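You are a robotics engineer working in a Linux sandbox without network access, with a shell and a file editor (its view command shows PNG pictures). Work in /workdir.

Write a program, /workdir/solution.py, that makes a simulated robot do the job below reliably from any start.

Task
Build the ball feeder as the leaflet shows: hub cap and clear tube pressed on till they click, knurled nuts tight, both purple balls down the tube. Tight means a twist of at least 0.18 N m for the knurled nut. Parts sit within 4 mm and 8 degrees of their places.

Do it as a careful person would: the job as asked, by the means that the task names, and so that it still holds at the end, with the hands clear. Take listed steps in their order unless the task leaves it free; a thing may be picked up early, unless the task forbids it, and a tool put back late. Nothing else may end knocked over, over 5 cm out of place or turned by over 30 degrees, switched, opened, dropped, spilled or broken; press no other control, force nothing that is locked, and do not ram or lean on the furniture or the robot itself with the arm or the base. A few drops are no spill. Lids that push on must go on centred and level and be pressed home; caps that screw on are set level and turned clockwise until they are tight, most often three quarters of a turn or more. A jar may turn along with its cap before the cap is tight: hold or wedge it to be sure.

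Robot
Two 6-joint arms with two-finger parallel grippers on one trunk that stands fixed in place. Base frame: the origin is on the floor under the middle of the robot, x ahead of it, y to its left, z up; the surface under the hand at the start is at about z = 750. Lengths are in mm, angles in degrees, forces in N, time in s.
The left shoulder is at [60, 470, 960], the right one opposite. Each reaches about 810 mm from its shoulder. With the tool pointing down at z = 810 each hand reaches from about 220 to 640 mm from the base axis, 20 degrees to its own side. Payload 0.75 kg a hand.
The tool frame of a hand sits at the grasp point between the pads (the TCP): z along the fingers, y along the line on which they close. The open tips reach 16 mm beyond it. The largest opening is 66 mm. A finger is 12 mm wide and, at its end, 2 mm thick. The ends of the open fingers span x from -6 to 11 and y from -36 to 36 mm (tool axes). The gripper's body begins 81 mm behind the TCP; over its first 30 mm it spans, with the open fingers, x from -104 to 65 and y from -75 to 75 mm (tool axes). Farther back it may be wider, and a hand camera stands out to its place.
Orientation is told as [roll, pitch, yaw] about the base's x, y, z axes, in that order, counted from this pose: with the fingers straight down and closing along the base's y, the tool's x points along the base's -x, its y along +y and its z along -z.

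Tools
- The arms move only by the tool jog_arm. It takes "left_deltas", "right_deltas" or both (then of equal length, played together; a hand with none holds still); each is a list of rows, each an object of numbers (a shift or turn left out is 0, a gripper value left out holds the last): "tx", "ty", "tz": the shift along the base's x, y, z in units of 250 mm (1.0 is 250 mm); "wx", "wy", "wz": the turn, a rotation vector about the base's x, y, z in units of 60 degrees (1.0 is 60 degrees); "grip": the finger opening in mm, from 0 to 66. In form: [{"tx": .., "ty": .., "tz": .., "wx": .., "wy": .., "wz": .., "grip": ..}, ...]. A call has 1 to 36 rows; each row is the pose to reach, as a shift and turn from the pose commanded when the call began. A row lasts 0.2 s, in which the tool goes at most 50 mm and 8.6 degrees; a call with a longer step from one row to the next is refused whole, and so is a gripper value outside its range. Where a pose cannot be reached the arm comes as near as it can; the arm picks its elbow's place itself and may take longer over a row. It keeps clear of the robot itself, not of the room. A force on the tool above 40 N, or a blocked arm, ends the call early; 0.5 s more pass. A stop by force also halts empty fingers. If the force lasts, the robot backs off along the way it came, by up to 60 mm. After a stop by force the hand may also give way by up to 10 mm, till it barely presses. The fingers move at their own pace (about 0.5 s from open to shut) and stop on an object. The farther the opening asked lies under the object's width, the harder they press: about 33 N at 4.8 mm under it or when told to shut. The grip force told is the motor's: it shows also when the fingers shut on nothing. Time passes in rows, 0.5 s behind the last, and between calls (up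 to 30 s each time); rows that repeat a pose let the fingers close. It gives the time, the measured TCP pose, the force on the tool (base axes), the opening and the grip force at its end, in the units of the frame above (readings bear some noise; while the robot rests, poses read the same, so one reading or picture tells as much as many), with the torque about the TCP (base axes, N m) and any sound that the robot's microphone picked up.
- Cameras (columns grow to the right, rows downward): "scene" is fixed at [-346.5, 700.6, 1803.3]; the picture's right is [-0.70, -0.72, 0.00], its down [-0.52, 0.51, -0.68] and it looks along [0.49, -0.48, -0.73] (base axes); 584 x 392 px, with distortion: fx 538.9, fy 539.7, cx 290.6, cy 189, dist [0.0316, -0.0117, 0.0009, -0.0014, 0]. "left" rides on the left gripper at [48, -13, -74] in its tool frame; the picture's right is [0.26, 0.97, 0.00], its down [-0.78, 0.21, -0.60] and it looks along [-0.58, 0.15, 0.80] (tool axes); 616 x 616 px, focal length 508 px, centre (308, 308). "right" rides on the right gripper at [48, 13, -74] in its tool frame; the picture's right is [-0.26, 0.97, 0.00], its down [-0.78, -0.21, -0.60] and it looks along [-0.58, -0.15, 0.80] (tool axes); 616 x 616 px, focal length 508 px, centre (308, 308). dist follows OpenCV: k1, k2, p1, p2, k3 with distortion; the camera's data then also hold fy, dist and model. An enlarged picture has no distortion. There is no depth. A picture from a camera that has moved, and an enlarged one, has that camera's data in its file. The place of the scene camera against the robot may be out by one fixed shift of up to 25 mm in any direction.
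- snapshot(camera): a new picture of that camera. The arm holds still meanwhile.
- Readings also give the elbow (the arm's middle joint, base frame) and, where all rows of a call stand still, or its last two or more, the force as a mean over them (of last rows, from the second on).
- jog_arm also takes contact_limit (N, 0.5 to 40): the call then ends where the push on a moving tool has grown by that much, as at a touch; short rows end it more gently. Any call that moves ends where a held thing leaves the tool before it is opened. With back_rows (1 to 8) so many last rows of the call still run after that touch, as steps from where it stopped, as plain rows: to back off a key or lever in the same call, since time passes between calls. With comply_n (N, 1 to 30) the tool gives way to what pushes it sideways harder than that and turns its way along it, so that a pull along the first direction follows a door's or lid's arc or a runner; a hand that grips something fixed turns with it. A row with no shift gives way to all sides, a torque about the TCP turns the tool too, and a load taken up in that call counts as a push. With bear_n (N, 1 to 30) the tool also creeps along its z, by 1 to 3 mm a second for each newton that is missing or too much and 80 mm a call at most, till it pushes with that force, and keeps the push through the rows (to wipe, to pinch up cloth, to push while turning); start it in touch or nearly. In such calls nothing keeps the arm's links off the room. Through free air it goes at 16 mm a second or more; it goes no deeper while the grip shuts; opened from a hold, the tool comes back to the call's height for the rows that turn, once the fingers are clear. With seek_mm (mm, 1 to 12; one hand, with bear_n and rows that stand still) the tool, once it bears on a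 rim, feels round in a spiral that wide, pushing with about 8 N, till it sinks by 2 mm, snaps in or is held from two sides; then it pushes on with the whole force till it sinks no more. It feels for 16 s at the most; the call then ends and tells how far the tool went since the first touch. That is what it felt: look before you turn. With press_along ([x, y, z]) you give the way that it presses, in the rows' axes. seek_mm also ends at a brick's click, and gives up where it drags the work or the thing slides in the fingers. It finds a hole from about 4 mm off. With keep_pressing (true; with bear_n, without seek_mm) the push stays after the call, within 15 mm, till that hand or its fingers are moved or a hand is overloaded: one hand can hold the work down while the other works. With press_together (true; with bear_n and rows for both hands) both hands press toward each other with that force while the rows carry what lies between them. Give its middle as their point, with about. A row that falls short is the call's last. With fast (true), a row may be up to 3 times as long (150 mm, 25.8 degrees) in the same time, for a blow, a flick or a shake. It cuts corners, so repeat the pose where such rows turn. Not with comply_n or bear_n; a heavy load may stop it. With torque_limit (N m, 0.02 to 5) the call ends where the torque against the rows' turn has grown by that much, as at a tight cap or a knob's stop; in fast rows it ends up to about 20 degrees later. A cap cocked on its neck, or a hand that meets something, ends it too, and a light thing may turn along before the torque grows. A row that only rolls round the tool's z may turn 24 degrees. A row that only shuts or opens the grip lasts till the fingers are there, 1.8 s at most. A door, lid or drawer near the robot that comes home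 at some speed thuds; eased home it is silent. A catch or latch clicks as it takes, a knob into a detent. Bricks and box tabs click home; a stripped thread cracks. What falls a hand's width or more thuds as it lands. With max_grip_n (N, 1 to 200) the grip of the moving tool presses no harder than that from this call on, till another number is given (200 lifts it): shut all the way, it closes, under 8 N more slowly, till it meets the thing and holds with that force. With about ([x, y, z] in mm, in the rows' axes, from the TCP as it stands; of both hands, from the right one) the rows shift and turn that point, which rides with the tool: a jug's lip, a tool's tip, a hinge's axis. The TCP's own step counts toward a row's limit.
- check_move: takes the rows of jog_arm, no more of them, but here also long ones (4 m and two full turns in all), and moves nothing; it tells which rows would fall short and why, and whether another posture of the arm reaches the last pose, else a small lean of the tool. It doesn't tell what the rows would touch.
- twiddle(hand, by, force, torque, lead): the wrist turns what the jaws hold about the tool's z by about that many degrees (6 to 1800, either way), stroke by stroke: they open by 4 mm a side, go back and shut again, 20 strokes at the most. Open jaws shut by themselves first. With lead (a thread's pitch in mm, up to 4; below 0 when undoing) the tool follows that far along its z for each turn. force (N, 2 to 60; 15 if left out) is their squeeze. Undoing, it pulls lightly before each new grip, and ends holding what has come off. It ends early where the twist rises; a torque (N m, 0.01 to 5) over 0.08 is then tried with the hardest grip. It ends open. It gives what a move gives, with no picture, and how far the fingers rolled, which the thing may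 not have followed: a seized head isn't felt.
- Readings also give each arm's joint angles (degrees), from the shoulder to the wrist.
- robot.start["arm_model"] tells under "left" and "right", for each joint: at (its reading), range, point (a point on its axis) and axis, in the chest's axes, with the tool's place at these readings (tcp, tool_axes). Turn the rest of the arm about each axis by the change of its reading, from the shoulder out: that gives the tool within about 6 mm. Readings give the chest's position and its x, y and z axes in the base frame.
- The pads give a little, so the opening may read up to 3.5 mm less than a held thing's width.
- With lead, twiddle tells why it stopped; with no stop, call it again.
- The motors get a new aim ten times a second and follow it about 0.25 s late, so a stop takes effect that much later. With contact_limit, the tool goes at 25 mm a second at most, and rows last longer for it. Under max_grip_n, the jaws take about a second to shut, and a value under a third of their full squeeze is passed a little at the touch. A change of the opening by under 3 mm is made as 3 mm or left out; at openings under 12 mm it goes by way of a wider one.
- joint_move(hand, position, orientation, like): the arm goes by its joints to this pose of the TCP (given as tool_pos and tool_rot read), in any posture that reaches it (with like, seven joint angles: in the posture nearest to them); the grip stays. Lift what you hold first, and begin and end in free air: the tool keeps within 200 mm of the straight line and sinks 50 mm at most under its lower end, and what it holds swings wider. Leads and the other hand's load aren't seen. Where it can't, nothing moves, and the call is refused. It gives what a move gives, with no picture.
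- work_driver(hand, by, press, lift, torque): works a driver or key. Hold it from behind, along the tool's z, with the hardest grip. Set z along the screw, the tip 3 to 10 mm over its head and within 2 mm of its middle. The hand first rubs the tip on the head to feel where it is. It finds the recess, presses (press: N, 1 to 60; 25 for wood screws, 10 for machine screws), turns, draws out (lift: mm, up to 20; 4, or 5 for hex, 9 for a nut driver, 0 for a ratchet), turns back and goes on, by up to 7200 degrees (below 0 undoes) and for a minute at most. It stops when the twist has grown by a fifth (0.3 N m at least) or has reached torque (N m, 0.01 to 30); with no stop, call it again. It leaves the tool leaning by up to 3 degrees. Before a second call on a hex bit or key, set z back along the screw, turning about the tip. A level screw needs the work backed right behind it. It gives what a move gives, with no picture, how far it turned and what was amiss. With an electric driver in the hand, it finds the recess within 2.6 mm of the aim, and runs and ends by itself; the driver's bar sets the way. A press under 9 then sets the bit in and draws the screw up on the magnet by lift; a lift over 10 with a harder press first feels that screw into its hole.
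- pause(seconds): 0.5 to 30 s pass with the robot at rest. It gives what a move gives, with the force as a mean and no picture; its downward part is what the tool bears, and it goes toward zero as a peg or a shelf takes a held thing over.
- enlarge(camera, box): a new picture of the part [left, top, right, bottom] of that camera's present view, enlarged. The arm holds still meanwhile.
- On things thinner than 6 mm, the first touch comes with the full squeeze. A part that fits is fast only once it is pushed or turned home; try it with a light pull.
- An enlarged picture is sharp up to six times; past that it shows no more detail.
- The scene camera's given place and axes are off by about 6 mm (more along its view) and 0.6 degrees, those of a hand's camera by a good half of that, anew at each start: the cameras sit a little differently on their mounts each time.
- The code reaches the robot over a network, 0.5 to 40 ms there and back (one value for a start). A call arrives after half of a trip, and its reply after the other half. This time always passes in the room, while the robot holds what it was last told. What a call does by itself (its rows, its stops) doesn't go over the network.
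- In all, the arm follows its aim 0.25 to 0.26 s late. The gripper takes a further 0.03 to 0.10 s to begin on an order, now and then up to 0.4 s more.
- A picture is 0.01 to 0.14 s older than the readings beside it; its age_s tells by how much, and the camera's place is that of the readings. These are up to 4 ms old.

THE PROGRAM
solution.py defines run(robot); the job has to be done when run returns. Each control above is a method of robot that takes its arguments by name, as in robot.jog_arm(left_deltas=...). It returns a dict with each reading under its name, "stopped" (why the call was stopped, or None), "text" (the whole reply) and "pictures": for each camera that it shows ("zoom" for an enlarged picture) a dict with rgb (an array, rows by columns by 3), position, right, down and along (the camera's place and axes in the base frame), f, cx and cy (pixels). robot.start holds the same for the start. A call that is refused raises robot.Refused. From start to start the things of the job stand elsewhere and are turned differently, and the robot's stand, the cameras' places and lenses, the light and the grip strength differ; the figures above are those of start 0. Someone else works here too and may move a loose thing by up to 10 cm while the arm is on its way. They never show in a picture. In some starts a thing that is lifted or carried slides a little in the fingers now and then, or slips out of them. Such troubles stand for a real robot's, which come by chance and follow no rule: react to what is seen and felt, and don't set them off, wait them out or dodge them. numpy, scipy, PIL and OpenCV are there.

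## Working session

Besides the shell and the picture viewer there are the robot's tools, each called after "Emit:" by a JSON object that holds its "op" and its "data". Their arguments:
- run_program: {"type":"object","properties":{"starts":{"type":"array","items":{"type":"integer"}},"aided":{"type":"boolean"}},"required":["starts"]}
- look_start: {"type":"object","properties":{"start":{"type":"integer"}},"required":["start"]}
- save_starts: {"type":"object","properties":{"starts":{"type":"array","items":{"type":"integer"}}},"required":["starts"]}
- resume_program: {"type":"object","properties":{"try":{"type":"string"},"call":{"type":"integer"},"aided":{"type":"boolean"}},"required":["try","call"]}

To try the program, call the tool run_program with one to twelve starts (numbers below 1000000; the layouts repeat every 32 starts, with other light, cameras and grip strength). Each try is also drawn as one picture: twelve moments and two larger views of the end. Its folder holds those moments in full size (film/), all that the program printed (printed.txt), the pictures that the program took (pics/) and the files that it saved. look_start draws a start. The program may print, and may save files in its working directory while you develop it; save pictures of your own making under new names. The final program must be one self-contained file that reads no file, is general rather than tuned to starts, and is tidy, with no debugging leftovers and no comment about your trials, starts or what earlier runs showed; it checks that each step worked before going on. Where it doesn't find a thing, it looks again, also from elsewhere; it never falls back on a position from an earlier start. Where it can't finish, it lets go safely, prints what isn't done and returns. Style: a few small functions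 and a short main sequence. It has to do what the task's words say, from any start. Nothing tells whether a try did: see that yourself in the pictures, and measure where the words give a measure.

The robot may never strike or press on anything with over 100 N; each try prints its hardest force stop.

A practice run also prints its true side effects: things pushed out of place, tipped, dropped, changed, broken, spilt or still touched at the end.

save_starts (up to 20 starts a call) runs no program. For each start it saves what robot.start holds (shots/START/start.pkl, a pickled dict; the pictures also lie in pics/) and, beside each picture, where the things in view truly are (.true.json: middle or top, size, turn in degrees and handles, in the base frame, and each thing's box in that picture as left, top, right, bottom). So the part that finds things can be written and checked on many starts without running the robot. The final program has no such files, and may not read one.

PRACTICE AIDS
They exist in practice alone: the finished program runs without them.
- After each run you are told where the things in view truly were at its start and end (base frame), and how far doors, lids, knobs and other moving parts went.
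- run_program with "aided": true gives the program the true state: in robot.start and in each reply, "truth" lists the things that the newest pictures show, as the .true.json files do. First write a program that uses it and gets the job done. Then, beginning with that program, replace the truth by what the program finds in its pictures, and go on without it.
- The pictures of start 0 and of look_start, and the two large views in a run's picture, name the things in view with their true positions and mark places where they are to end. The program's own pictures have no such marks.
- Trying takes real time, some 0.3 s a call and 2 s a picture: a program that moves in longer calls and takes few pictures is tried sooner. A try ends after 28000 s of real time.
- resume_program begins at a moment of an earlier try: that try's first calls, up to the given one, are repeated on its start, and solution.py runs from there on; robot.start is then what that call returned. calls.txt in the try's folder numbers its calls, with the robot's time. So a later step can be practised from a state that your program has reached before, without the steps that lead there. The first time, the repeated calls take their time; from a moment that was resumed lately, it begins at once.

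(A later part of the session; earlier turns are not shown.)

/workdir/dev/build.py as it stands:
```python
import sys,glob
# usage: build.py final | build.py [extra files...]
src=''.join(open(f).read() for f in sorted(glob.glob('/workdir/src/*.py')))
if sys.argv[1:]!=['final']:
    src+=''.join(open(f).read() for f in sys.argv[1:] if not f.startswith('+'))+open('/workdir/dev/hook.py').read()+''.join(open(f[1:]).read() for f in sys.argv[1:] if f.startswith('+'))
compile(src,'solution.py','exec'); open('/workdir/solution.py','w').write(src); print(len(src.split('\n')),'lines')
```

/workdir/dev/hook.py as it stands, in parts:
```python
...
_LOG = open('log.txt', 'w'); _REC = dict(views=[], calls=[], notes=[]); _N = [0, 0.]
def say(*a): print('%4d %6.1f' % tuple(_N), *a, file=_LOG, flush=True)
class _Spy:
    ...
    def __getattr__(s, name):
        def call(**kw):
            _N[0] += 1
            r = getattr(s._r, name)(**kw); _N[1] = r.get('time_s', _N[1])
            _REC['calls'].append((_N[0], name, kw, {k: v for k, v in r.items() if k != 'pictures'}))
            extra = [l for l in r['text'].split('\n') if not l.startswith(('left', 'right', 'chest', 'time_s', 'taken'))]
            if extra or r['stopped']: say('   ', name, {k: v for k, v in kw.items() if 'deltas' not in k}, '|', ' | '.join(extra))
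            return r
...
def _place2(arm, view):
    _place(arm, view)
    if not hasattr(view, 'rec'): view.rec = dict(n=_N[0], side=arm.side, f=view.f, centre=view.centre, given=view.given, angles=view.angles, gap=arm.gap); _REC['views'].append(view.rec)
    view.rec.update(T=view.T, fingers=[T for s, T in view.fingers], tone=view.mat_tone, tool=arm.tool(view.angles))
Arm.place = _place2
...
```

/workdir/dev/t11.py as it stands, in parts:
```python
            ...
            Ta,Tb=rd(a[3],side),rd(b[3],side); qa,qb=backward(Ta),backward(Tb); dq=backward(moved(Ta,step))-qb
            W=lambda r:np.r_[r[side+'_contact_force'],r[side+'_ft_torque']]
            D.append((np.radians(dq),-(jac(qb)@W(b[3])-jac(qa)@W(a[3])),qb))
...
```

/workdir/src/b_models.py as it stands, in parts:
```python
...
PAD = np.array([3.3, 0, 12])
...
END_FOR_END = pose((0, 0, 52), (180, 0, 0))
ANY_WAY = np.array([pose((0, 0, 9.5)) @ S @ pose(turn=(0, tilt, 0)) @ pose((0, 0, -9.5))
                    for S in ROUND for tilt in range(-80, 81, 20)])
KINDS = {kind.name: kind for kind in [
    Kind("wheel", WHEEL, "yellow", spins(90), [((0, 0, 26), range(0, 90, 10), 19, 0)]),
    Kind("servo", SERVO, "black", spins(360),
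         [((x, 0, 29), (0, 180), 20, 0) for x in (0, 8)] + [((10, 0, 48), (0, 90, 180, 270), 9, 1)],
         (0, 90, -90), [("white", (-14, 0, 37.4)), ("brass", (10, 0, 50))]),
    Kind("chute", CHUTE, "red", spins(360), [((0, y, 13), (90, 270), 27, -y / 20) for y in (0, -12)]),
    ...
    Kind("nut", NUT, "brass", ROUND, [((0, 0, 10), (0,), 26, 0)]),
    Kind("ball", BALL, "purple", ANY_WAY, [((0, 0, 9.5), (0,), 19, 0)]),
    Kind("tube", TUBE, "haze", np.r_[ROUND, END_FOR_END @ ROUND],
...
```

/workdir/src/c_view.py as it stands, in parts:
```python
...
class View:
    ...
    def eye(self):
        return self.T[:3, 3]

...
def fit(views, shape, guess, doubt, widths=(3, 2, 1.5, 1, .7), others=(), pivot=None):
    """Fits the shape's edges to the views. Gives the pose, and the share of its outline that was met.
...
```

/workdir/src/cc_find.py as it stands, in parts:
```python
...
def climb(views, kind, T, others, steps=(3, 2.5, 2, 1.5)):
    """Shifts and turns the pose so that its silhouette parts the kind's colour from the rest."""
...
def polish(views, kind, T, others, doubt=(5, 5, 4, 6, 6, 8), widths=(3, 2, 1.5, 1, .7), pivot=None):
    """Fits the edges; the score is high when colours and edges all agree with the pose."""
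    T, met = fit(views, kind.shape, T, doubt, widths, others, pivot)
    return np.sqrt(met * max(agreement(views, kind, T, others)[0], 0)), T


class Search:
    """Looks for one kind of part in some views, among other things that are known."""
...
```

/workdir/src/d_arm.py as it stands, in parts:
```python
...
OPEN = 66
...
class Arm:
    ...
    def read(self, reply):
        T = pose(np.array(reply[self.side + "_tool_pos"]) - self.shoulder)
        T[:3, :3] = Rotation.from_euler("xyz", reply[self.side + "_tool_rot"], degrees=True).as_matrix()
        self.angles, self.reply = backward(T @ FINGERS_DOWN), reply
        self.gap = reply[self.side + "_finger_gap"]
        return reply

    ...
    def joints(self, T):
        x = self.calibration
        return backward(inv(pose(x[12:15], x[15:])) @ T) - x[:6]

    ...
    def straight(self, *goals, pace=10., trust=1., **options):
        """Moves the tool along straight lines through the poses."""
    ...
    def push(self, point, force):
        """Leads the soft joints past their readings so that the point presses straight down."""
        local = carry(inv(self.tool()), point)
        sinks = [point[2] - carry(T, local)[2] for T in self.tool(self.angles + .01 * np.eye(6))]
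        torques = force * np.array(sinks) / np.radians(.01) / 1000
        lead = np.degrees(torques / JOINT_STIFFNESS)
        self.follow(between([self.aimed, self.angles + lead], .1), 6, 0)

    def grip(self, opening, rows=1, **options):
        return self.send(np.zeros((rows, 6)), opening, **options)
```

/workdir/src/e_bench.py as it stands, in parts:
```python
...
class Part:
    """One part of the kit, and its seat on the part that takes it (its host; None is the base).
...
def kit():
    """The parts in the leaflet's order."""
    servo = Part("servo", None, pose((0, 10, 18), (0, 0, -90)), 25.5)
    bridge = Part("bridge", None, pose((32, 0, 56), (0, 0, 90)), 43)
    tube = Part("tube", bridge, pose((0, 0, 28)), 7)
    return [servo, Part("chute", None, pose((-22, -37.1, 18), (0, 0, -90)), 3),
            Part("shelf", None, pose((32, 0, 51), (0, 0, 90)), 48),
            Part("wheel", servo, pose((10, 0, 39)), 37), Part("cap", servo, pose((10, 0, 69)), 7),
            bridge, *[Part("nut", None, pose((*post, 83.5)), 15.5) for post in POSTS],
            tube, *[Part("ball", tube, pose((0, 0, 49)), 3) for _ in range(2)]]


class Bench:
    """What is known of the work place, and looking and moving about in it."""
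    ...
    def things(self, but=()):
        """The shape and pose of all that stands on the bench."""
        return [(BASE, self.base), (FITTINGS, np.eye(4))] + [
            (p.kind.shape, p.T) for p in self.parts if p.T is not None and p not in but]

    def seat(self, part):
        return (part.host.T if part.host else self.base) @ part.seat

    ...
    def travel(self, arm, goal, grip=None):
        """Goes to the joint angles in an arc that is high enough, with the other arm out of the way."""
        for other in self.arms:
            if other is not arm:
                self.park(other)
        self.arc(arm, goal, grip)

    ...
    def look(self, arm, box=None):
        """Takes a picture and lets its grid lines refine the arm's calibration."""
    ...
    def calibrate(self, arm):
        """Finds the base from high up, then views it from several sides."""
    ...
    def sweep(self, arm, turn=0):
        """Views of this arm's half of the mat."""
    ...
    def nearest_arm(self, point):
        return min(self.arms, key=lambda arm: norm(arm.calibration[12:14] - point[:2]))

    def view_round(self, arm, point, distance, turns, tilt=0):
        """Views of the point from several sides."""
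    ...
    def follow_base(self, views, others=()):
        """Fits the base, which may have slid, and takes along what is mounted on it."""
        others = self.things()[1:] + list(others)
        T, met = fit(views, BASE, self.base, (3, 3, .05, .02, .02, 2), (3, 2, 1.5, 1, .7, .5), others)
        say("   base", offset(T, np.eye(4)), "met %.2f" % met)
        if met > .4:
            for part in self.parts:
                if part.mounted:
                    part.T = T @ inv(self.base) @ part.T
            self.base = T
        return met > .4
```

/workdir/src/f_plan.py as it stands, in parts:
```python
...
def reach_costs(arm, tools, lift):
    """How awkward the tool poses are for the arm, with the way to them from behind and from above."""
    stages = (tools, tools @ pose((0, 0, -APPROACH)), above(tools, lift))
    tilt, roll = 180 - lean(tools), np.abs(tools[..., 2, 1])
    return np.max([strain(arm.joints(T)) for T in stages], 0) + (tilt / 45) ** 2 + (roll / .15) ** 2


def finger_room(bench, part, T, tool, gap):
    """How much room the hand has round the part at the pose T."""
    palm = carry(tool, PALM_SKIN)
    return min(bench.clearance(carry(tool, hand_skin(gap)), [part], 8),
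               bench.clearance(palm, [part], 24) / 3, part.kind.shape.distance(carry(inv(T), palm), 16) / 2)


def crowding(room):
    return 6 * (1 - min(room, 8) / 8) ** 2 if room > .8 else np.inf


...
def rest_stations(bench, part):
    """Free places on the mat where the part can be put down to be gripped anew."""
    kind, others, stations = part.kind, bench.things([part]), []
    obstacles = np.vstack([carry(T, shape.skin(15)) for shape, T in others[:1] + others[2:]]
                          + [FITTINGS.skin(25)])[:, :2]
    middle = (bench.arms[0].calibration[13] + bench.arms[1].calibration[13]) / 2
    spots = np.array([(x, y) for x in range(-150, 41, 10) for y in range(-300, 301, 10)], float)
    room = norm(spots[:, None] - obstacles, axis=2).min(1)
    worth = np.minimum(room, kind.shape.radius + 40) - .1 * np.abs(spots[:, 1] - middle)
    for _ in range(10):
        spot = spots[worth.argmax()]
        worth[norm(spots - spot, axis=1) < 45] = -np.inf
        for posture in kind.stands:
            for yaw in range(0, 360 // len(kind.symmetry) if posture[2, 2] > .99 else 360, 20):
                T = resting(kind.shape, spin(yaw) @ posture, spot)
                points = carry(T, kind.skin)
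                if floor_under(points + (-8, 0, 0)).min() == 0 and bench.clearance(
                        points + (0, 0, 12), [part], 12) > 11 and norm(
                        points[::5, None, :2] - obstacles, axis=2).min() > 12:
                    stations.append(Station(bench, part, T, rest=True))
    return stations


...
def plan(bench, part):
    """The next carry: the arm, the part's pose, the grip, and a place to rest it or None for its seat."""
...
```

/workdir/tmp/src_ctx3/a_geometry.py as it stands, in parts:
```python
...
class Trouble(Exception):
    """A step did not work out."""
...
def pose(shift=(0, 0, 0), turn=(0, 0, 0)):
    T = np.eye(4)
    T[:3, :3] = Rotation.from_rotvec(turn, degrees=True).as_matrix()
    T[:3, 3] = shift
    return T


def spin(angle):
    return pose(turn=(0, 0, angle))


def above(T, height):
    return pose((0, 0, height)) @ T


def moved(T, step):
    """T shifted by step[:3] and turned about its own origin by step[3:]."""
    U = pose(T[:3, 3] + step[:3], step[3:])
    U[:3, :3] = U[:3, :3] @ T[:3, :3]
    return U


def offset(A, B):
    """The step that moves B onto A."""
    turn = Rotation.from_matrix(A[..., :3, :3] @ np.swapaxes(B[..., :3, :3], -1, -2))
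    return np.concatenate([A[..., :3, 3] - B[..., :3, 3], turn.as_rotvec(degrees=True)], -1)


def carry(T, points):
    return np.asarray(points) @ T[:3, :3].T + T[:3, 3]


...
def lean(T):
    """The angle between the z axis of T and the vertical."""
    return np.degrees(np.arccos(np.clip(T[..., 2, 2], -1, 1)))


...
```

```bash
cd /workdir && python3 - <<'EOF'
def sub(f,a,b,n=1):
    s=open(f).read(); assert s.count(a)>=1,(f,a); open(f,'w').write(s.replace(a,b,n))
f='/workdir/src/b_models.py'
sub(f,'''ANY_WAY = np.array([pose((0, 0, 9.5)) @ S @ pose(turn=(0, tilt, 0)) @ pose((0, 0, -9.5))
                    for S in ROUND for tilt in range(-80, 81, 20)])
''','')
sub(f,'"purple", ANY_WAY,','"purple", ROUND,')
sub('/workdir/src/e_bench.py','Part("ball", tube, pose((0, 0, 49)), 3)','Part("ball", tube, pose((0, 0, 51.5)), 0)')
EOF
cat > src/g_handle.py <<'EOF'


# ---------------------------------------------------------------- finding, picking and placing

FOUND = .4
FINE = (1.5, 1, .7, .5, .4)


def spread(kind, A, B):
    """How far any corner of the part at A is from its place at B, or at the nearest like pose."""
    corners = kind.shape.corners[::len(kind.shape.corners) // 30 + 1]
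    if kind.round:
        corners = np.array([(0, 0, 0), (0, 0, kind.shape.high[2])] if kind.name != "ball" else [kind.shape.middle])
    return min(norm(carry(A, corners) - carry(B @ S, corners), axis=1).max() for S in kind.symmetry)


def nearest_like(kind, T, wish):
    """The like pose of T that is turned most as the wish is."""
    likes = T @ kind.symmetry
    T = likes[(likes[:, :3, :3] * wish[:3, :3]).sum((1, 2)).argmax()]
    return T @ spin((inv(T) @ pose(turn=offset(wish, T)[3:]) @ T)[1, 0] * 180 / np.pi) if kind.round else T


def search(bench, views, parts):
    """Gives those of the parts a pose that the views show."""
    for kind in KINDS.values():
        wanted = [part for part in parts if part.kind is kind]
        finds = Search(views, kind, bench.things(wanted)).finds() if wanted else []
        say("search", kind.name, [(round(float(s), 2), T[:3, 3].round(1), round(float(lean(T)))) for s, T in finds]) if wanted else 0
        for part, (score, T) in zip(wanted, finds):
            if score > FOUND:
                part.T = T


def survey(bench, views=()):
    """Looks all over the bench, from new sides each time, till no loose part is missing."""
    for turn in (0, -50, 45):
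        missing = [part for part in bench.parts if part.T is None and not part.mounted]
        if missing:
            views = views or [view for arm in bench.arms for view in bench.sweep(arm, turn)]
            search(bench, views, missing)
            views = ()


def inspect(bench, part, arm):
    """Takes a close look where the part was seen last; it is missing if it is not near there."""
    views = bench.view_round(arm, carry(part.T, part.kind.shape.middle), 200 + part.kind.shape.radius, (-40, 35))
    bench.follow_base(views)
    part.T = None
    search(bench, views, [part])
    return part.T is not None


def track(bench, part, views):
    """Refines the pose of a loose part. Trouble if it is not where it was."""
    kind, others = part.kind, bench.things([part])
    score, T = polish(views, kind, part.T, others, (2, 2, .3, .5, .5, 3))
    if score < FOUND and kind.name == "tube":
        score, T = polish(views, kind, climb(views, kind, part.T, others), others, (2, 2, .3, .5, .5, 3))
    say("   track %.2f" % score, offset(T, part.T))
    if score < .75 * FOUND:
        raise Trouble("the %s is not where it was" % part.name)
    part.T = T


def opening(bench, part, tool, width):
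    """The widest opening of the fingers that leaves them room round the part."""
    gaps = [min(width + margin, OPEN) for margin in (20, 15, 11, 8)]
    return max(gaps, key=lambda gap: min(finger_room(bench, part, part.T, tool, gap), (gap - width) / 2.5))


def come_to(arm, goal, back, tolerance, tries=5):
    """Comes to the goal from a pose behind it, again and again till it is near enough sideways."""
    for attempt in range(tries):
        miss = offset(goal, arm.tool())
        say("   come_to", miss)
        if norm(miss[:2]) < tolerance and abs(miss[2]) < 2.5:
            return True
        arm.straight(back, goal, pace=7, trust=.7)
    return False


def pick(bench, arm, part, grip):
    """Grips the part and lifts it."""
    hold, width = inv(part.kind.grips[grip]), part.kind.widths[grip]

    def tool(back=0):
        return part.T @ inv(hold) @ pose((0, 0, -back))

    bench.travel(arm, arm.joints(tool(APPROACH)), OPEN)
    views = [bench.look(arm)]
    track(bench, part, views)
    arm.straight(tool(30), pace=14)
    views.append(bench.look(arm))
    track(bench, part, views)
    gap = opening(bench, part, tool(), width)
    arm.straight(tool(14), grip=gap)
    arm.straight(tool(), pace=7)
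    for _ in range(3):
        miss = offset(inv(tool()) @ arm.tool(), np.eye(4))
        say("   at grip", miss, "gap", gap)
        if norm(miss[:3] * (1, .8, 1)) < 1.6:
            break
        arm.straight(tool(12), tool(), pace=7, trust=.7)
    part.hold = inv(arm.tool()) @ part.T
    arm.grip(0, 2)
    say("   closed", arm.gap, arm.reply[arm.side + "_grasp_force"], "moved", offset(inv(part.T @ inv(part.hold)) @ arm.tool(), np.eye(4)))
    if not width - 4.5 < arm.gap < width + 2:
        arm.grip(gap)
        arm.straight(tool(APPROACH))
        raise Trouble("the grip missed the " + part.name)
    part.hold = squared(inv(arm.tool()) @ part.T, hold)
    arm.held, part.T = part, None
    arm.straight(above(arm.tool(), 45))


def squared(hold, wish):
    """The hold once the fingers have centred the part and turned it square to their pads."""
    step = offset(hold @ inv(wish) @ pose(PAD), pose(PAD)) * (1, 0, 1, 0, 1, 0)
    return moved(pose(PAD), step) @ pose(-PAD) @ wish


def check_hold(arm, view):
    """Measures how the part lies in the fingers."""
    part, placed = arm.held, view.T
    view.T = inv(arm.tool(view.angles)) @ placed
    score, hold = polish([view], part.kind, part.hold, (), (1, .2, 1, .5, 3, .5), (2,) + FINE, PAD)
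    view.T = placed
    say("   hold %.2f" % score, offset(hold @ inv(part.hold) @ pose(PAD), pose(PAD)), "gap", arm.gap)
    part.hold = hold


def best_way(bench, arm, goal, lift):
    """The like pose of the goal that suits the hand best as it holds the part."""
    part = arm.held
    likes = goal @ part.kind.symmetry
    tools = likes @ inv(part.hold)
    costs = np.where(tools[:, 2, 2] < 0, reach_costs(arm, tools, lift), np.inf)
    for i in np.flatnonzero(costs < costs.min() + 6):
        costs[i] += crowding(finger_room(bench, part, likes[i], tools[i], arm.gap + 9)) - 7
    if not np.isfinite(costs.min()):
        raise Trouble("the %s cannot be brought there as it is held" % part.name)
    return part.kind.symmetry[costs.argmin()]


def let_go(bench, arm):
    """Opens the fingers as far as there is room, and backs away."""
    part, tool = arm.held, arm.tool()
    part.T, arm.held = tool @ part.hold, None
    arm.grip(opening(bench, part, tool, arm.gap + 1.5), 2)
    arm.straight(tool @ pose((0, 0, -15)), above(tool @ pose((0, 0, -45)), 25), trust=0)


def put_down(bench, arm, place):
    """Stands the part on the mat."""
    part = arm.held
    place = place @ best_way(bench, arm, place, 40)
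    bench.travel(arm, arm.joints(above(place, 40) @ inv(part.hold)))
    check_hold(arm, bench.look(arm))
    arm.straight(above(place, 12) @ inv(part.hold))
    arm.straight(above(place, -1.5) @ inv(part.hold), pace=5)
    say("   put down", offset(arm.tool() @ part.hold, place))
    let_go(bench, arm)


def fetch(bench, part):
    """Gets the part into a hand that can bring it to its seat, by way of rests on the mat if need be."""
    for _ in range(4):
        if not inspect(bench, part, bench.nearest_arm(part.T[:3, 3])):
            raise Trouble("the %s was not found" % part.name)
        arm, part.T, grip, rest = plan(bench, part)
        pick(bench, arm, part, grip)
        if rest is None:
            return arm
        put_down(bench, arm, rest)
    raise Trouble("no grip brings the %s to its seat" % part.name)


# ---------------------------------------------------------------- mounting

def sight_seat(bench, arm, part):
    """One look that tells how the part is held and where its host is."""
    view = bench.look(arm)
    check_hold(arm, view)
    held = [(part.kind.shape, arm.tool() @ part.hold)]
    bench.follow_base([view], held)
    if part.host:
        host = part.host
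        T, met = fit([view], host.kind.shape, host.T, (.4, .4, .05, .1, .1, .3), FINE, bench.things([host]) + held)
        say("   host", offset(T, host.T), "met %.2f" % met)
        host.T = T


def insert(bench, arm, part):
    """Lines the part up over its seat and lowers it as far as it slides."""
    way = best_way(bench, arm, bench.seat(part), part.entry + 30)

    def tool(height):
        return above(bench.seat(part) @ way, height) @ inv(part.hold)

    bench.travel(arm, arm.joints(tool(part.entry + 30)))
    for attempt in range(6):
        sight_seat(bench, arm, part)
        arm.straight(tool(part.entry + 6), pace=7)
        sight_seat(bench, arm, part)
        come_to(arm, tool(part.entry + 5), tool(part.entry + 17), .45, 7)
        depth = max(part.entry - 12, -3)
        arm.straight(tool(depth), pace=4, trust=0)
        say("   entered", offset(arm.tool(), tool(0)), arm.reply[arm.side + "_contact_force"])
        if offset(arm.tool(), tool(0))[2] < max(part.entry - 5, 1.5):
            if depth > -3:
                arm.straight(tool(-2.5), pace=5, trust=0)
            say("   lowered", offset(arm.tool(), tool(0)), arm.reply[arm.side + "_contact_force"])
            return
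        bench.look(arm)
        if part.name in ("cap", "tube", "nut"):
            return
        arm.straight(tool(part.entry + 20), trust=0)
    raise Trouble("the %s does not go in" % part.name)


def verify(bench, arm, part):
    view = bench.look(arm)
    bench.follow_base([view])
    score, T = polish([view], part.kind, part.T, bench.things([part]), (1, 1, 2, 2, 2, 2))
    say("   verify %.2f" % score, offset(T, nearest_like(part.kind, bench.seat(part), T)))
    part.T, part.mounted = nearest_like(part.kind, bench.seat(part), T), True
    if part.name == "tube": part.T = bench.seat(part)
    if part.name == "ball": part.T = None


def mount(bench, part):
    say("=====", part.name)
    arm = fetch(bench, part)
    insert(bench, arm, part)
    if part.name in ("cap", "tube"):
        for force in (10, 20, 28):
            arm.push(bench.seat(part)[:3, 3], force)
            say("   push", force, offset(arm.tool() @ part.hold, bench.seat(part))[:3], arm.reply[arm.side + "_contact_force"])
        arm.push(bench.seat(part)[:3, 3], 0)
        say("   relaxed", offset(arm.tool() @ part.hold, bench.seat(part))[:3], arm.reply[arm.side + "_contact_force"])
    let_go(bench, arm)
    verify(bench, arm, part)


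def run(robot):
    bench = Bench(robot)
    say("bench", bench)
    views = [view for arm in bench.arms for view in bench.calibrate(arm)]
    bench.follow_base(views)
    survey(bench, views)
    for part in bench.parts:
        mount(bench, part)
EOF
python3 - <<'EOF'
f='/workdir/dev/hook.py'
s=open(f).read()
s=s.replace('''def say(*a): print('%4d %6.1f' % tuple(_N), *a, file=_LOG, flush=True)''','''_B = [None]; _TRUTH = {}
def say(*a):
    if a[0] == 'bench': _B[0] = a[1]; return
    print('%4d %6.1f' % tuple(_N), *a, file=_LOG, flush=True)
    if a[0] == '=====': _REC.setdefault('states', []).append((_N[0], _state()))
def _state():
    b = _B[0]
    return _pk.dumps(dict(base=b.base, parts=[(p.T, p.hold, p.mounted) for p in b.parts], arms=[{**{k: v for k, v in a.__dict__.items() if k not in ('robot', 'reply', 'held')}, 'held': b.parts.index(a.held) if a.held else None} for a in b.arms]))''')
s=s.replace("'time_s', 'taken'))]","'time_s', 'taken', 'truth'))]")
s=s.replace("    view.rec.update(T=view.T,","    if _B[0]: view.rec.update(base=_B[0].base, parts=[(p.T, p.hold) for p in _B[0].parts], held=arm.held and _B[0].parts.index(arm.held))\n    view.rec.update(T=view.T,")
open(f,'w').write(s)
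EOF
python3 dev/build.py
```

```text
1437 lines
```

Emit:
{"op": "run_program", "data": {"starts": [0], "aided": true}}

```text
start 0: the program ran to its end; ended at 549 s after 314 calls; force stops 1, the hardest at 45 N; side effects: feeder tube is still touched; picture: runs/011_start0/film.png
truly, at the start (base frame, mm): servo middle [247.0, 243.0, 795.0], turned 115.0 degrees; ball chute middle [246.0, 1.0, 771.0], turned 82.0 degrees; shelf plate middle [425.0, -160.0, 767.0], turned -90.0 degrees; pocket wheel middle [386.0, 371.0, 772.0], turned 42.0 degrees; tube bridge middle [340.0, -287.0, 771.0], turned -9.0 degrees; purple ball middle [252.0, 109.0, 766.0], turned -154.0 degrees; purple ball middle [226.0, 319.0, 766.0], turned -16.0 degrees; knurled nut middle [258.0, -81.0, 764.0], turned 32.0 degrees; knurled nut middle [371.0, -153.0, 764.0], turned -88.0 degrees; hub cap middle [358.0, -48.0, 764.0], turned -9.0 degrees; clear tube middle [321.0, 200.0, 770.0], turned 77.0 degrees; feeder base middle [390.0, 60.0, 807.0], turned -90.0 degrees; green work board middle [340.0, 60.0, 757.0], turned -90.0 degrees; ball feeder leaflet middle [572.0, 30.0, 883.0], turned -90.0 degrees; craft stick middle [495.0, -350.0, 751.0], turned -78.0 degrees; green ball middle [539.0, -437.0, 769.0], turned 90.0 degrees
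truly, at the end (base frame, mm): ball chute middle [368.0, 23.0, 789.0], turned -90.0 degrees; shelf plate middle [422.0, 61.0, 810.0], turned -90.0 degrees; pocket wheel middle [390.0, 61.0, 829.0], turned 90.0 degrees; tube bridge middle [422.0, 60.0, 831.0], turned -90.0 degrees; purple ball middle [252.0, 109.0, 766.0], turned -154.0 degrees; purple ball middle [226.0, 319.0, 766.0], turned -16.0 degrees; knurled nut middle [422.0, -2.0, 854.0], turned 57.0 degrees; knurled nut middle [422.0, 122.0, 854.0], turned 138.0 degrees; hub cap middle [390.0, 60.0, 851.0], turned 57.0 degrees; clear tube middle [422.0, 64.0, 869.0], turned 38.0 degrees; feeder base middle [390.0, 60.0, 807.0], turned -90.0 degrees; green work board middle [340.0, 60.0, 757.0], turned -90.0 degrees; ball feeder leaflet middle [572.0, 30.0, 883.0], turned -90.0 degrees; yellow ball middle [532.0, -456.0, 769.0], turned -90.0 degrees; green ball middle [539.0, -437.0, 769.0], turned 90.0 degrees; red ball middle [550.0, -463.0, 769.0], turned 90.0 degrees
truly, parts that move: ctrl key slides from 0 (shut) to 2 (open) mm: -0 at the start, -0 to -0 on the way, -0 at the end; fn key slides from 0 (shut) to 2 (open) mm: -0 at the start, -0 to -0 on the way, -0 at the end; alt key slides from 0 (shut) to 2 (open) mm: -0 at the start, -0 to -0 on the way, -0 at the end; space key slides from 0 (shut) to 2 (open) mm: -0 at the start, -0 to -0 on the way, -0 at the end; Z key slides from 0 (shut) to 2 (open) mm: -0 at the start, -0 to -0 on the way, -0 at the end; left shift key slides from 0 (shut) to 2 (open) mm: -0 at the start, -0 to -0 on the way, -0 at the end; carrying handle turns from 0 (shut) to 90 (open) degrees: 0 at the start, 0 to 0 on the way, 0 at the end
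 "solution.py", line 824, in push
    self.follow(between([self.aimed, self.angles + lead], .1), 6, 0)
    ~~~~~~~~~~~^^^^^^^^^^^^^^^^^^^^^^^^^^^^^^^^^^^^^^^^^^^^^^^^^^^^^
  File "solution.py", line 806, in follow
    raise Trouble("the %s arm was stopped: %s" % (self.side, reply["stopped"]))
<run_path>.Trouble: the left arm was stopped: stopped in row 8 (left hand): the force on the tool passed its limit at 45 N (the readings are from after the stop); the commanded pose is now the measured one
```

View /workdir/runs/011_start0/film.png

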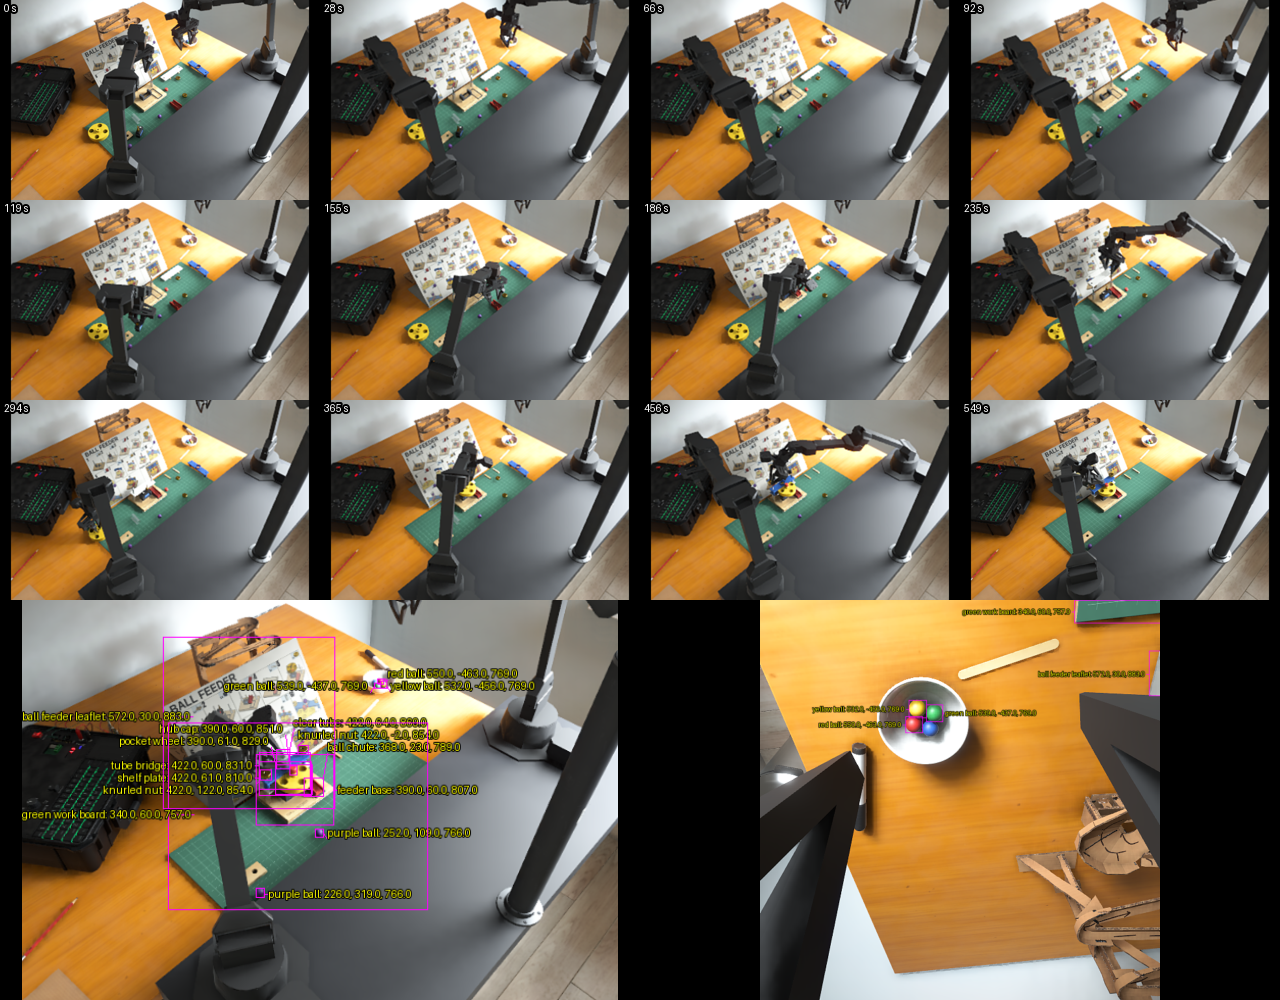

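```bash
cd /workdir && grep -v "   look" runs/011_start0/log.txt | cut -c1-200 | head -230
```

```text
  34   46.2    base [ 0.47 -0.44  0.02 -0.01  0.02  0.26] met 0.46
  34   46.2 search wheel [(0.65, array([  0.6, 310.7,  -5.4]), 0)]
  34   46.2 search servo [(0.28, array([-141. ,  182.8,    1.9]), 1), (0.18, array([   4.4, -354. ,    6. ]), 90), (0.08, array([  92.9, -434.3,   -2.1]), 88)]
  34   46.2 search chute [(0.61, array([-142.1,  -60. ,   -0.1]), 1)]
  34   46.2 search shelf [(0.12, array([  54.2, -193.7,   -8.7]), 1)]
  34   46.2 search bridge [(0.8, array([ -48.3, -348.5,   -7.2]), 3)]
  34   46.2 search cap [(0.77, array([ -29.6, -109.6,   -0.3]), 5), (0.48, array([-115.9,  -58.3,    1.9]), 1)]
  34   46.2 search nut [(0.77, array([ -16.8, -214.2,    0.8]), 4), (0.72, array([-128.4, -141.7,   -3.9]), 1), (0.11, array([ -34.2, -442. ,  -17.6]), 2)]
  34   46.2 search ball [(0.92, array([-162.4,  258.3,    2.5]), 3), (0.66, array([-135.6,   46.9,   -3.4]), 2)]
  34   46.2 search tube [(0.78, array([-93.5, 142.6,  13.9]), 89), (0.57, array([-200.6,  262.1,    2.7]), 92), (0.52, array([-200.8,  266.3,    1.4]), 90), (0.39, array([ 125.1, -462.9,   -5.6]), 91)
  56   94.5 search servo [(0.63, array([-142.5,  183.2,    0.1]), 0)]
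  56   94.5 search shelf [(0.95, array([  35.1, -219.9,    8. ]), 0), (0.18, array([  48. , -190.2,   -6.5]), 1)]
  56   94.5 ===== servo
  61  107.4    base [ 0.33 -0.03  0.01 -0.02  0.02  0.06] met 0.76
  61  107.4 search servo [(0.53, array([-142.5,  183.1,   -0.1]), 0), (0.33, array([  58. , -367.3,   -4.4]), 1)]
  61  107.4 plan servo cost 0.0 [('left', 1, 'tilts', [0, 0], array([ 0., 10., 18.]))]
  63  111.7    track 0.52 [ 0.55  0.16 -0.18  0.25 -0.55  0.46]
  65  113.3    track 0.55 [ 0.31 -0.14 -0.37 -0.05 -0.32 -0.18]
  67  116.1    at grip [ 0.33 -0.69 -0.3  -0.38  0.02 -0.06] gap 40
  68  117.2    closed 19.0 32.9 moved [-0.04  0.08  0.11 -0.   -0.1  -0.1 ]
  71  124.5    hold 0.45 [-0.2   0.11 -0.51  1.1   0.13  0.06] gap 19.0
  71  124.5    base [-0.08  0.29  0.   -0.02  0.02  0.03] met 0.84
  73  126.4    hold 0.25 [ 0.14 -0.09 -0.17  0.35  0.15 -0.19] gap 19.0
  73  126.4    base [ 0.03  0.42 -0.02 -0.02  0.02  0.01] met 0.94
  73  126.4    come_to [-1.09 -0.74  0.37  0.02  0.59 -0.35]
  74  129.1    come_to [ 0.63 -0.84  0.66  0.13  0.08 -0.24]
  75  131.6    come_to [-0.17 -0.34 -0.56  0.03 -0.02 -0.14]
  76  133.5    entered [ 0.01  0.1  15.74 -0.24 -0.17  0.12] [1.3, -2.0, 1.5]
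  77  135.3    lowered [ 0.16  0.16 -0.25 -0.14 -0.16  0.1 ] [0.5, -0.1, 6.3]
  80  139.1    base [-0.01  0.23 -0.05 -0.02  0.02 -0.07] met 0.93
  80  139.1    verify 0.17 [ 0.34  0.3   0.09  0.03 -0.23  0.14]
  80  139.1 ===== chute
  84  148.9    base [ 0.44  0.09 -0.   -0.03  0.02  0.  ] met 0.82
  84  148.9 search chute [(0.76, array([-143.8,  -58.7,   -0.1]), 1)]
  84  148.9 plan chute cost 1.2 [('left', 3, 'tilts', [5, 5], array([-22., -37.,  18.]))]
  86  151.4    track 0.66 [-0.05  0.13 -0.21  0.74 -0.02 -0.05]
  88  153.3    track 0.71 [ 0.06 -0.03  0.01 -0.29  0.18  0.01]
  90  156.1    at grip [-0.14  0.42 -0.17  0.03  0.07  0.51] gap 47
  91  157.7    closed 25.9 33.0 moved [ 0.56  0.19  0.96  0.01  0.1  -0.1 ]
  94  166.6    hold 0.61 [-0.24  0.2   0.37  1.15 -0.22 -0.45] gap 25.9
  94  166.6    base [ 0.27  0.14 -0.01 -0.02  0.02  0.04] met 0.99
  96  168.5    hold 0.62 [ 0.01 -0.03 -0.02  0.61 -0.04 -0.01] gap 25.9
  96  168.5    base [ 0.43  0.12  0.   -0.03  0.02 -0.04] met 0.94
  96  168.5    come_to [ 1.52  0.22  1.28 -1.12 -0.15 -0.42]
  97  170.8    come_to [ 0.11  0.56 -2.44  0.28  0.12  0.24]
  98  173.3    come_to [ 0.12 -0.54 -0.64  0.28  0.02 -0.06]
  99  175.8    come_to [-0.12 -0.35 -0.57 -0.02  0.23 -0.1 ]
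 100  177.4    entered [ 1.   -0.68  2.64 -0.27 -0.54  0.25] [-1.9, 0.8, 9.2]
 103  179.5    hold 0.62 [-0.05  0.08  0.08 -0.27  0.6  -0.03] gap 25.9
 103  179.5    base [ 0.09  0.2   0.02 -0.03  0.02  0.  ] met 0.99
 105  181.3    hold 0.62 [-0.03 -0.   -0.03 -0.01  0.02 -0.03] gap 25.9
 105  181.3    base [ 0.16  0.05  0.02 -0.03  0.02  0.03] met 0.99
 105  181.3    come_to [-0.11  1.12 -7.04  0.55  0.55  0.04]
 106  183.8    come_to [-0.87  0.14 -1.17  0.36  0.24  0.12]
 107  186.4    come_to [-1.18 -0.67 -0.83 -0.14  0.04 -0.03]
 108  188.9    come_to [ 0.62 -0.27  0.27 -0.04 -0.05 -0.12]
 109  191.4    come_to [ 0.82  0.02  0.06 -0.14 -0.17  0.27]
 110  193.9    come_to [-0.88 -0.57 -0.72 -0.04  0.06 -0.42]
 111  196.5    come_to [0.72 0.53 1.4  0.16 0.14 0.21]
 113  200.5    entered [-0.04 -0.25 -1.08 -0.06 -0.05  0.3 ] [-0.2, -0.1, 8.0]
 113  200.5    lowered [-0.04 -0.25 -1.08 -0.06 -0.05  0.3 ] [-0.2, -0.1, 8.0]
 116  204.4    base [ 0.2   0.02  0.03 -0.03  0.02 -0.03] met 0.81
 116  204.4    verify 0.60 [-0.17 -0.7  -1.95 -2.03  0.09 -0.2 ]
 116  204.4 ===== shelf
 121  215.6    base [ 0.1   0.17  0.01 -0.04  0.03 -0.03] met 0.89
 121  215.6 search shelf [(0.92, array([  35. , -220. ,    8.3]), 1), (0.14, array([  50.1, -173.8,   -8. ]), 1)]
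 121  215.6 plan shelf cost 4.3 [('right', 4, 'tilts', [10, 10], array([32.,  0., 51.]))]
 123  221.8    track 0.74 [ 0.22  0.14 -0.22  0.55 -0.11 -0.22]
 125  223.4    track 0.85 [-0.03 -0.13 -0.09  0.24 -0.02 -0.01]
 127  226.2    at grip [-0.64  1.5  -0.96 -0.07  0.06 -0.35] gap 55
 128  228.4    at grip [-1.43  0.37 -0.38  0.13 -0.14  0.34] gap 55
 129  230.0    closed 39.0 32.9 moved [ 1.36  0.6   1.18 -0.18 -0.01 -0.1 ]
 132  234.8    hold 0.61 [ 1.39 -0.18  0.91  0.13  0.82 -0.13] gap 39.0
 132  234.8    base [ 0.15  0.35  0.01 -0.04  0.03  0.01] met 0.83
 134  236.5    hold 0.63 [ 0.09  0.05 -0.16  0.12  0.33  0.19] gap 39.0
 134  236.5    base [ 0.12  0.24  0.   -0.04  0.03 -0.11] met 0.85
 134  236.5    come_to [-0.48  1.17  5.1  -0.33 -0.56  0.26]
 135  239.0    come_to [-0.31  1.92  1.14  0.2  -0.19  0.26]
 136  241.3    come_to [ 0.07  0.63  2.74 -0.    0.02  0.02]
 137  243.6    come_to [-0.62  0.08 -4.66 -0.1   0.12  0.06]
 138  245.7    come_to [-0.54  0.54  2.86  0.01  0.11  0.23]
 139  248.3    come_to [ 0.9   0.53 -0.48  0.19 -0.18 -0.07]
 140  250.8    come_to [-0.16 -1.03 -0.7  -0.31  0.14 -0.19]
 142  255.2    entered [ 2.33  0.85 47.5   0.71 -0.36  0.17] [1.4, 2.2, 11.4]
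 145  257.2    hold 0.62 [-0.08 -0.07  0.2  -0.09  0.57 -0.05] gap 39.0
 145  257.2    base [ 0.1   0.27  0.01 -0.04  0.03  0.02] met 0.78
 147  259.5    hold 0.64 [ 0.02  0.01 -0.03 -0.06  0.03  0.02] gap 39.0
 147  259.5    base [ 0.1   0.62  0.02 -0.04  0.03  0.16] met 0.78
 147  259.5    come_to [ 0.69  1.12  0.3  -0.1   0.15  0.28]
 148  261.6    come_to [ 1.07 -0.88 -0.98 -0.33  0.08 -0.26]
 149  263.5    come_to [ 0.21  0.49  1.78  0.19 -0.05  0.11]
 150  266.0    come_to [-0.21  0.29  2.16  0.09 -0.16  0.39]
 151  268.0    entered [ 0.06 -0.51 34.73 -0.09  0.03 -0.08] [1.2, 1.7, 0.2]
 152  270.5    lowered [ 0.15 -0.72  1.    0.16 -0.31 -0.36] [2.1, 0.4, 2.5]
 155  274.3    base [ 0.1   0.31  0.   -0.04  0.03 -0.04] met 0.91
 155  274.3    verify 0.73 [-0.5  -0.94 -0.67  0.79 -0.2  -0.23]
 155  274.3 ===== wheel
 161  284.4    base [ 0.1  -0.24  0.   -0.04  0.03 -0.  ] met 0.81
 161  284.4 search wheel [(0.79, array([ -3.9, 311.1,   0.4]), 0)]
 161  284.4 plan wheel cost 0.0 [('left', 6, 'tilts', [0, 0], array([ 0., -0., 57.]))]
 163  287.9    track 0.73 [-0.02 -0.07 -0.04 -0.01  0.12  0.11]
 165  289.6    track 0.77 [ 0.08 -0.05 -0.06 -0.    0.03 -0.03]
 167  292.4    at grip [-0.66  0.11 -0.02 -0.05 -0.02 -0.08] gap 39
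 168  293.5    closed 18.1 33.7 moved [-0.07 -0.13  0.42  0.1  -0.2  -0.09]
 171  299.0    hold 0.71 [-0.43  0.02  0.5  -0.03 -0.09  0.35] gap 18.1
 171  299.0    base [ 0.1  -0.24  0.   -0.04  0.03 -0.  ] met 0.00
 171  299.0    host [0. 0. 0. 0. 0. 0.] met 0.00
 173  300.7    hold 0.72 [-0.02  0.07 -0.   -0.01 -0.02  0.05] gap 18.1
 173  300.7    base [ 0.44  0.53  0.   -0.04  0.03  0.02] met 0.89
 173  300.7    host [0. 0. 0. 0. 0. 0.] met 0.00
 173  300.7    come_to [ 0.46 -0.75  4.55 -0.26 -0.13 -0.01]
 174  303.2    come_to [ 1.67 -1.16  1.4   0.15 -0.02  0.19]
 175  305.7    come_to [-1.84  1.34 -4.67  0.29  0.27 -0.33]
 176  308.3    come_to [ 0.36 -1.16 -0.64 -0.17 -0.18 -0.01]
 177  310.8    come_to [ 1.84 -0.27  2.97 -0.16  0.06 -0.01]
 178  313.3    come_to [ 0.09  0.15  0.51  0.28 -0.21  0.29]
 179  315.2    entered [ 0.97  0.91 28.87 -0.38  0.04 -0.21] [0.9, -0.9, 1.5]
 180  317.4    lowered [ 1.1   0.33  0.38 -0.39  0.05 -0.16] [0.0, -1.5, 0.8]
 183  321.2    base [ 0.25  0.08  0.01 -0.04  0.03  0.04] met 0.92
 183  321.2    verify 0.70 [ 0.54  0.72  0.08 -0.   -0.41 -0.25]
 183  321.2 ===== cap
 188  330.6    base [ 0.11  0.28  0.04 -0.04  0.04  0.02] met 0.75
 188  330.6 search cap [(0.92, array([ -32. , -107.8,    0.5]), 0)]
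 188  330.6 plan cap cost 1.3 [('left', 0, 'tilts', [5, 5], array([ 0.,  0., 87.]))]
 191  341.8    track 0.88 [ 0.18 -0.16  0.03  0.19  0.01 -0.3 ]
 193  343.5    track 0.91 [ 0.01  0.15 -0.02  0.17  0.03  0.18]
 195  346.5    at grip [-1.57 -1.46  1.34  0.25  0.04  0.05] gap 29
 196  349.0    at grip [ 2.54  1.88 -2.19 -0.17  0.23  0.24] gap 29
 197  351.3    at grip [-1.54 -1.98  1.84  0.26 -0.16 -0.15] gap 29
 199  355.0    closed 16.9 32.7 moved [ 0.99  0.81  0.13 -0.3   0.3   0.01]
 202  360.2    hold 0.77 [ 0.36  0.13 -0.19 -0.11 -0.14 -0.03] gap 16.9
 202  360.2    base [ 0.11  0.07  0.03 -0.04  0.04 -0.15] met 0.99
 202  360.2    host [ 0.13 -0.03 -0.    0.    0.01  0.01] met 0.75
 204  362.5    hold 0.70 [-0.    0.04 -0.04 -0.06  0.1  -0.01] gap 16.9
 204  362.5    base [ 0.06  0.28  0.03 -0.04  0.04 -0.1 ] met 0.92
 204  362.5    host [0. 0. 0. 0. 0. 0.] met 0.00
 204  362.5    come_to [-0.09 -1.12  0.06  0.    0.23 -0.07]
 205  365.2    come_to [-0.18 -0.02 -1.3   0.35  0.34 -0.04]
 206  366.9    entered [ 0.07  0.29  2.95 -0.76 -0.51 -0.11] [-0.8, -0.3, 2.0]
 208  368.3     jog_arm {} | heard: snap
 208  368.3    push 10 [-2.28 -0.33  0.25] [2.7, -1.5, 9.9]
 209  370.0    push 20 [-4.   -0.7  -0.44] [4.8, -6.0, 19.6]
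 210  371.6    push 28 [-7.38 -1.26 -2.29] [5.9, -6.6, 27.7]
 211  374.5    relaxed [-6.85 -1.23 -1.12] [1.8, -1.9, -2.6]
 214  378.1    base [ 0.13  0.22  0.02 -0.04  0.04 -0.03] met 0.99
 214  378.1    verify 0.05 [-6.86 -1.24 -1.2  -4.32  2.03  0.05]
 214  378.1 ===== bridge
 219  387.4    base [ 0.43  0.62  0.01 -0.04  0.04 -0.28] met 0.83
 219  387.4 search bridge [(0.63, array([ -50.6, -346.4,   -4.3]), 2)]
 219  387.4 plan bridge cost 5.1 [('right', 4, 'tilts', [16, 15], array([32.,  1., 56.]))]
 221  391.1    track 0.71 [ 0.22 -0.87 -0.27  0.23  0.58  1.03]
 223  392.8    track 0.78 [-0.02 -0.04 -0.08  0.04  0.28 -0.03]
 225  395.6    at grip [-0.23 -1.18  0.37 -0.09 -0.26  0.01] gap 54
 226  396.7    closed 32.9 33.4 moved [ 0.23  0.06  0.58 -0.1  -0.01  0.01]
 229  402.8    hold 0.65 [ 0.3   0.02 -0.64 -0.29  1.04  0.87] gap 32.9
 229  402.8    base [-0.12  1.48  0.01 -0.04  0.04  0.04] met 0.93
 231  404.6    hold 0.65 [ 0.05  0.01 -0.16 -0.13  0.25  0.02] gap 32.9
 231  404.6    base [ 0.05  1.37  0.01 -0.04  0.04 -0.08] met 0.88
 231  404.6    come_to [-0.81  1.71  4.78  0.   -0.16  0.11]
 232  406.9    come_to [-0.8   0.75  2.73  0.01  0.24 -0.12]
 233  409.3    come_to [ 0.3   1.21  4.39  0.11 -0.17  0.1 ]
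 234  411.6    come_to [-0.47  0.08 -2.47  0.02  0.12  0.2 ]
 235  413.7    come_to [ 0.53 -0.23 -3.55 -0.11 -0.05 -0.35]
 236  415.8    come_to [-0.29  0.34  2.92  0.12  0.02  0.22]
 237  418.4    come_to [ 0.1  -0.74 -0.64 -0.18 -0.07  0.18]
 239  422.6    entered [ 0.09 -1.57 31.67 -0.02 -0.14 -0.12] [2.4, 2.7, 0.3]
 240  424.9    lowered [-0.45 -0.85  2.8   0.27 -0.19 -0.01] [-0.9, -0.3, 0.4]
 243  428.8    base [ 0.61  1.87  0.01 -0.04  0.04 -0.62] met 0.77
 243  428.8    verify 0.69 [-0.02 -0.67  1.11  0.78 -1.92  0.63]
 243  428.8 ===== nut
 247  435.6    base [ 0.07  1.63  0.01 -0.04  0.04  0.03] met 0.77
 247  435.6 search nut [(0.81, array([ -18.2, -212. ,   -0.7]), 4)]
 247  435.6 plan nut cost 6.4 [('right', 0, 'tilts', [32, 35], array([32., 64., 83.]))]
 249  440.5    track 0.67 [-1.19 -0.3   0.17 -0.09  0.21  0.14]
 251  442.1    track 0.74 [ 0.31 -0.09  0.44 -0.53  0.65 -0.49]
 253  445.2    at grip [-1.   -0.17  2.07 -0.05  0.09  0.13] gap 37
 254  446.9    at grip [-0.56 -0.13 -0.48  0.04  0.2   0.11] gap 37
 255  448.0    closed 24.4 32.4 moved [ 0. -0. -0.  0. -0. -0.]
 258  455.9    hold 0.79 [ 0.17 -0.09 -0.36 -0.21 -1.04  0.14] gap 24.4
 258  455.9    base [-0.03  0.23  0.01 -0.04  0.04 -0.1 ] met 0.97
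 260  457.8    hold 0.81 [ 0.01 -0.01 -0.07 -0.19  0.22  0.13] gap 24.4
 260  457.8    base [-0.46 -0.35  0.01 -0.04  0.04  0.02] met 0.94
 260  457.8    come_to [ 0.    0.45  4.41  0.58 -0.88  0.41]
 261  460.3    come_to [-0.26  2.11  1.8   0.41  0.1  -0.19]
 262  462.8    come_to [-0.15  0.36 -0.33 -0.33 -0.04  0.31]
 263  464.7    entered [ 0.67  0.32 10.55  0.85 -0.28 -0.27] [-0.5, 1.6, 0.7]
 267  468.7    base [-0.46 -0.35  0.01 -0.04  0.04  0.02] met 0.00
 267  468.7    verify 0.36 [ 1.    0.61 10.35  1.86  0.76  0.02]
 267  468.7 ===== nut
 271  474.2    base [ 0.54  0.32 -0.02 -0.04  0.04 -0.04] met 0.69
 271  474.2 search nut [(0.88, array([-131.4, -139.9,   -0.6]), 4)]
 271  474.2 plan nut cost 1.8 [('left', 0, 'tilts', [6, 10], array([ 33., -62.,  84.]))]
 274  483.3    track 0.86 [-0.18  0.15  0.01  0.15 -0.01  0.24]
 276  484.9    track 0.86 [-0.17  0.12 -0.16  0.28  0.02  1.21]
 278  487.9    at grip [ 1.61  0.28 -0.42  0.29  0.12  0.05] gap 41
 279  490.2    at grip [ 1.    0.79 -2.06  0.18  0.43  0.06] gap 41
 280  492.6    at grip [-0.62 -0.17  1.04  0.   -0.07 -0.14] gap 41
 281  493.7    closed 24.8 33.2 moved [ 0.22 -0.44  0.22  0.1  -0.   -0.  ]
 284  498.1    hold 0.75 [0.4  0.01 0.18 0.04 1.34 0.01] gap 24.8
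 284  498.1    base [-0.05  0.18 -0.01 -0.04  0.04  0.06] met 0.92
 286  500.3    hold 0.77 [-0.03  0.02  0.07  0.02  0.42  0.01] gap 24.8
 286  500.3    base [-0.07  0.07 -0.02 -0.04  0.04  0.07] met 0.90
 286  500.3    come_to [ 1.72  1.75 -7.4   0.65  0.35  0.38]
 287  502.2    come_to [ 2.22  0.45 -3.27  0.15  0.05  0.13]
 288  504.1    come_to [ 0.04  0.06 -0.38 -0.05  0.05  0.03]
 289  506.1    entered [ 0.06  0.16  5.13 -0.45 -0.06  0.43] [0.1, 0.0, 7.1]
 290  507.4    lowered [ 0.35 -0.04  4.92 -0.55 -0.06  0.43] [-2.9, 2.9, 14.1]
 293  512.7    base [ 0.16  0.06 -0.02 -0.04  0.04 -0.03] met 0.97
 293  512.7    verify 0.77 [-0.1   0.17  5.39  0.05  0.65 -0.  ]
 293  512.7 ===== tube
 297  521.6    base [ 0.22 -0.05 -0.01 -0.04  0.04 -0.09] met 0.72
 297  521.6 search tube [(0.8, array([-94.3, 146.3,  11.5]), 90)]
 297  521.6 plan tube cost 3.1 [('left', 0, 'tilts', [30, 60], array([32., -0., 84.]))]
 299  524.8    track 0.83 [-0.26  0.13 -0.25  0.05  0.15  0.06]
 301  526.5    track 0.87 [ 0.04  0.25 -0.09  0.02  0.08  0.25]
 303  529.3    at grip [-0.34  0.6  -0.11  0.04 -0.04  0.19] gap 41
 304  530.4    closed 24.2 32.8 moved [ 0.03 -0.03  0.37  0.15 -0.   -0.08]
 307  538.0    hold 0.38 [-0.27  0.   -0.79 -0.    0.09 -0.  ] gap 24.2
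 307  538.0    base [-0.16 -2.91 -0.01 -0.04  0.04 -0.97] met 0.62
 307  538.0    host [-0.21  0.    0.    0.01 -0.    0.1 ] met 0.68
 309  539.9    hold 0.48 [ 0.11  0.02 -0.19 -0.03  0.13  0.04] gap 24.2
 309  539.9    base [-0.86 -4.93 -0.01 -0.04  0.04 -1.78] met 0.73
 309  539.9    host [ 0.31  0.1  -0.    0.01  0.    0.23] met 0.46
 309  539.9    come_to [-0.71 -2.87 -2.05  0.12  0.22 -0.19]
 310  542.6    come_to [ 0.31 -0.16 -0.16  0.19  0.13 -0.3 ]
 311  544.3    entered [ 0.94 -1.13  6.46 -1.07  0.21  0.57] [-3.8, 3.8, 12.1]
 313  546.5    push 10 [-2.43  0.65 57.22] [4.7, -8.2, 26.2]
 314  548.6     jog_arm {} | stops so far: 1, the hardest at 45 N | stopped in row 8 (left hand): the force on the tool passed its limit at 45 N (the readings are from after the stop); the commanded p
 314  548.6 Traceback (most recent call last):
  File "solution.py", line 1433, in run
```

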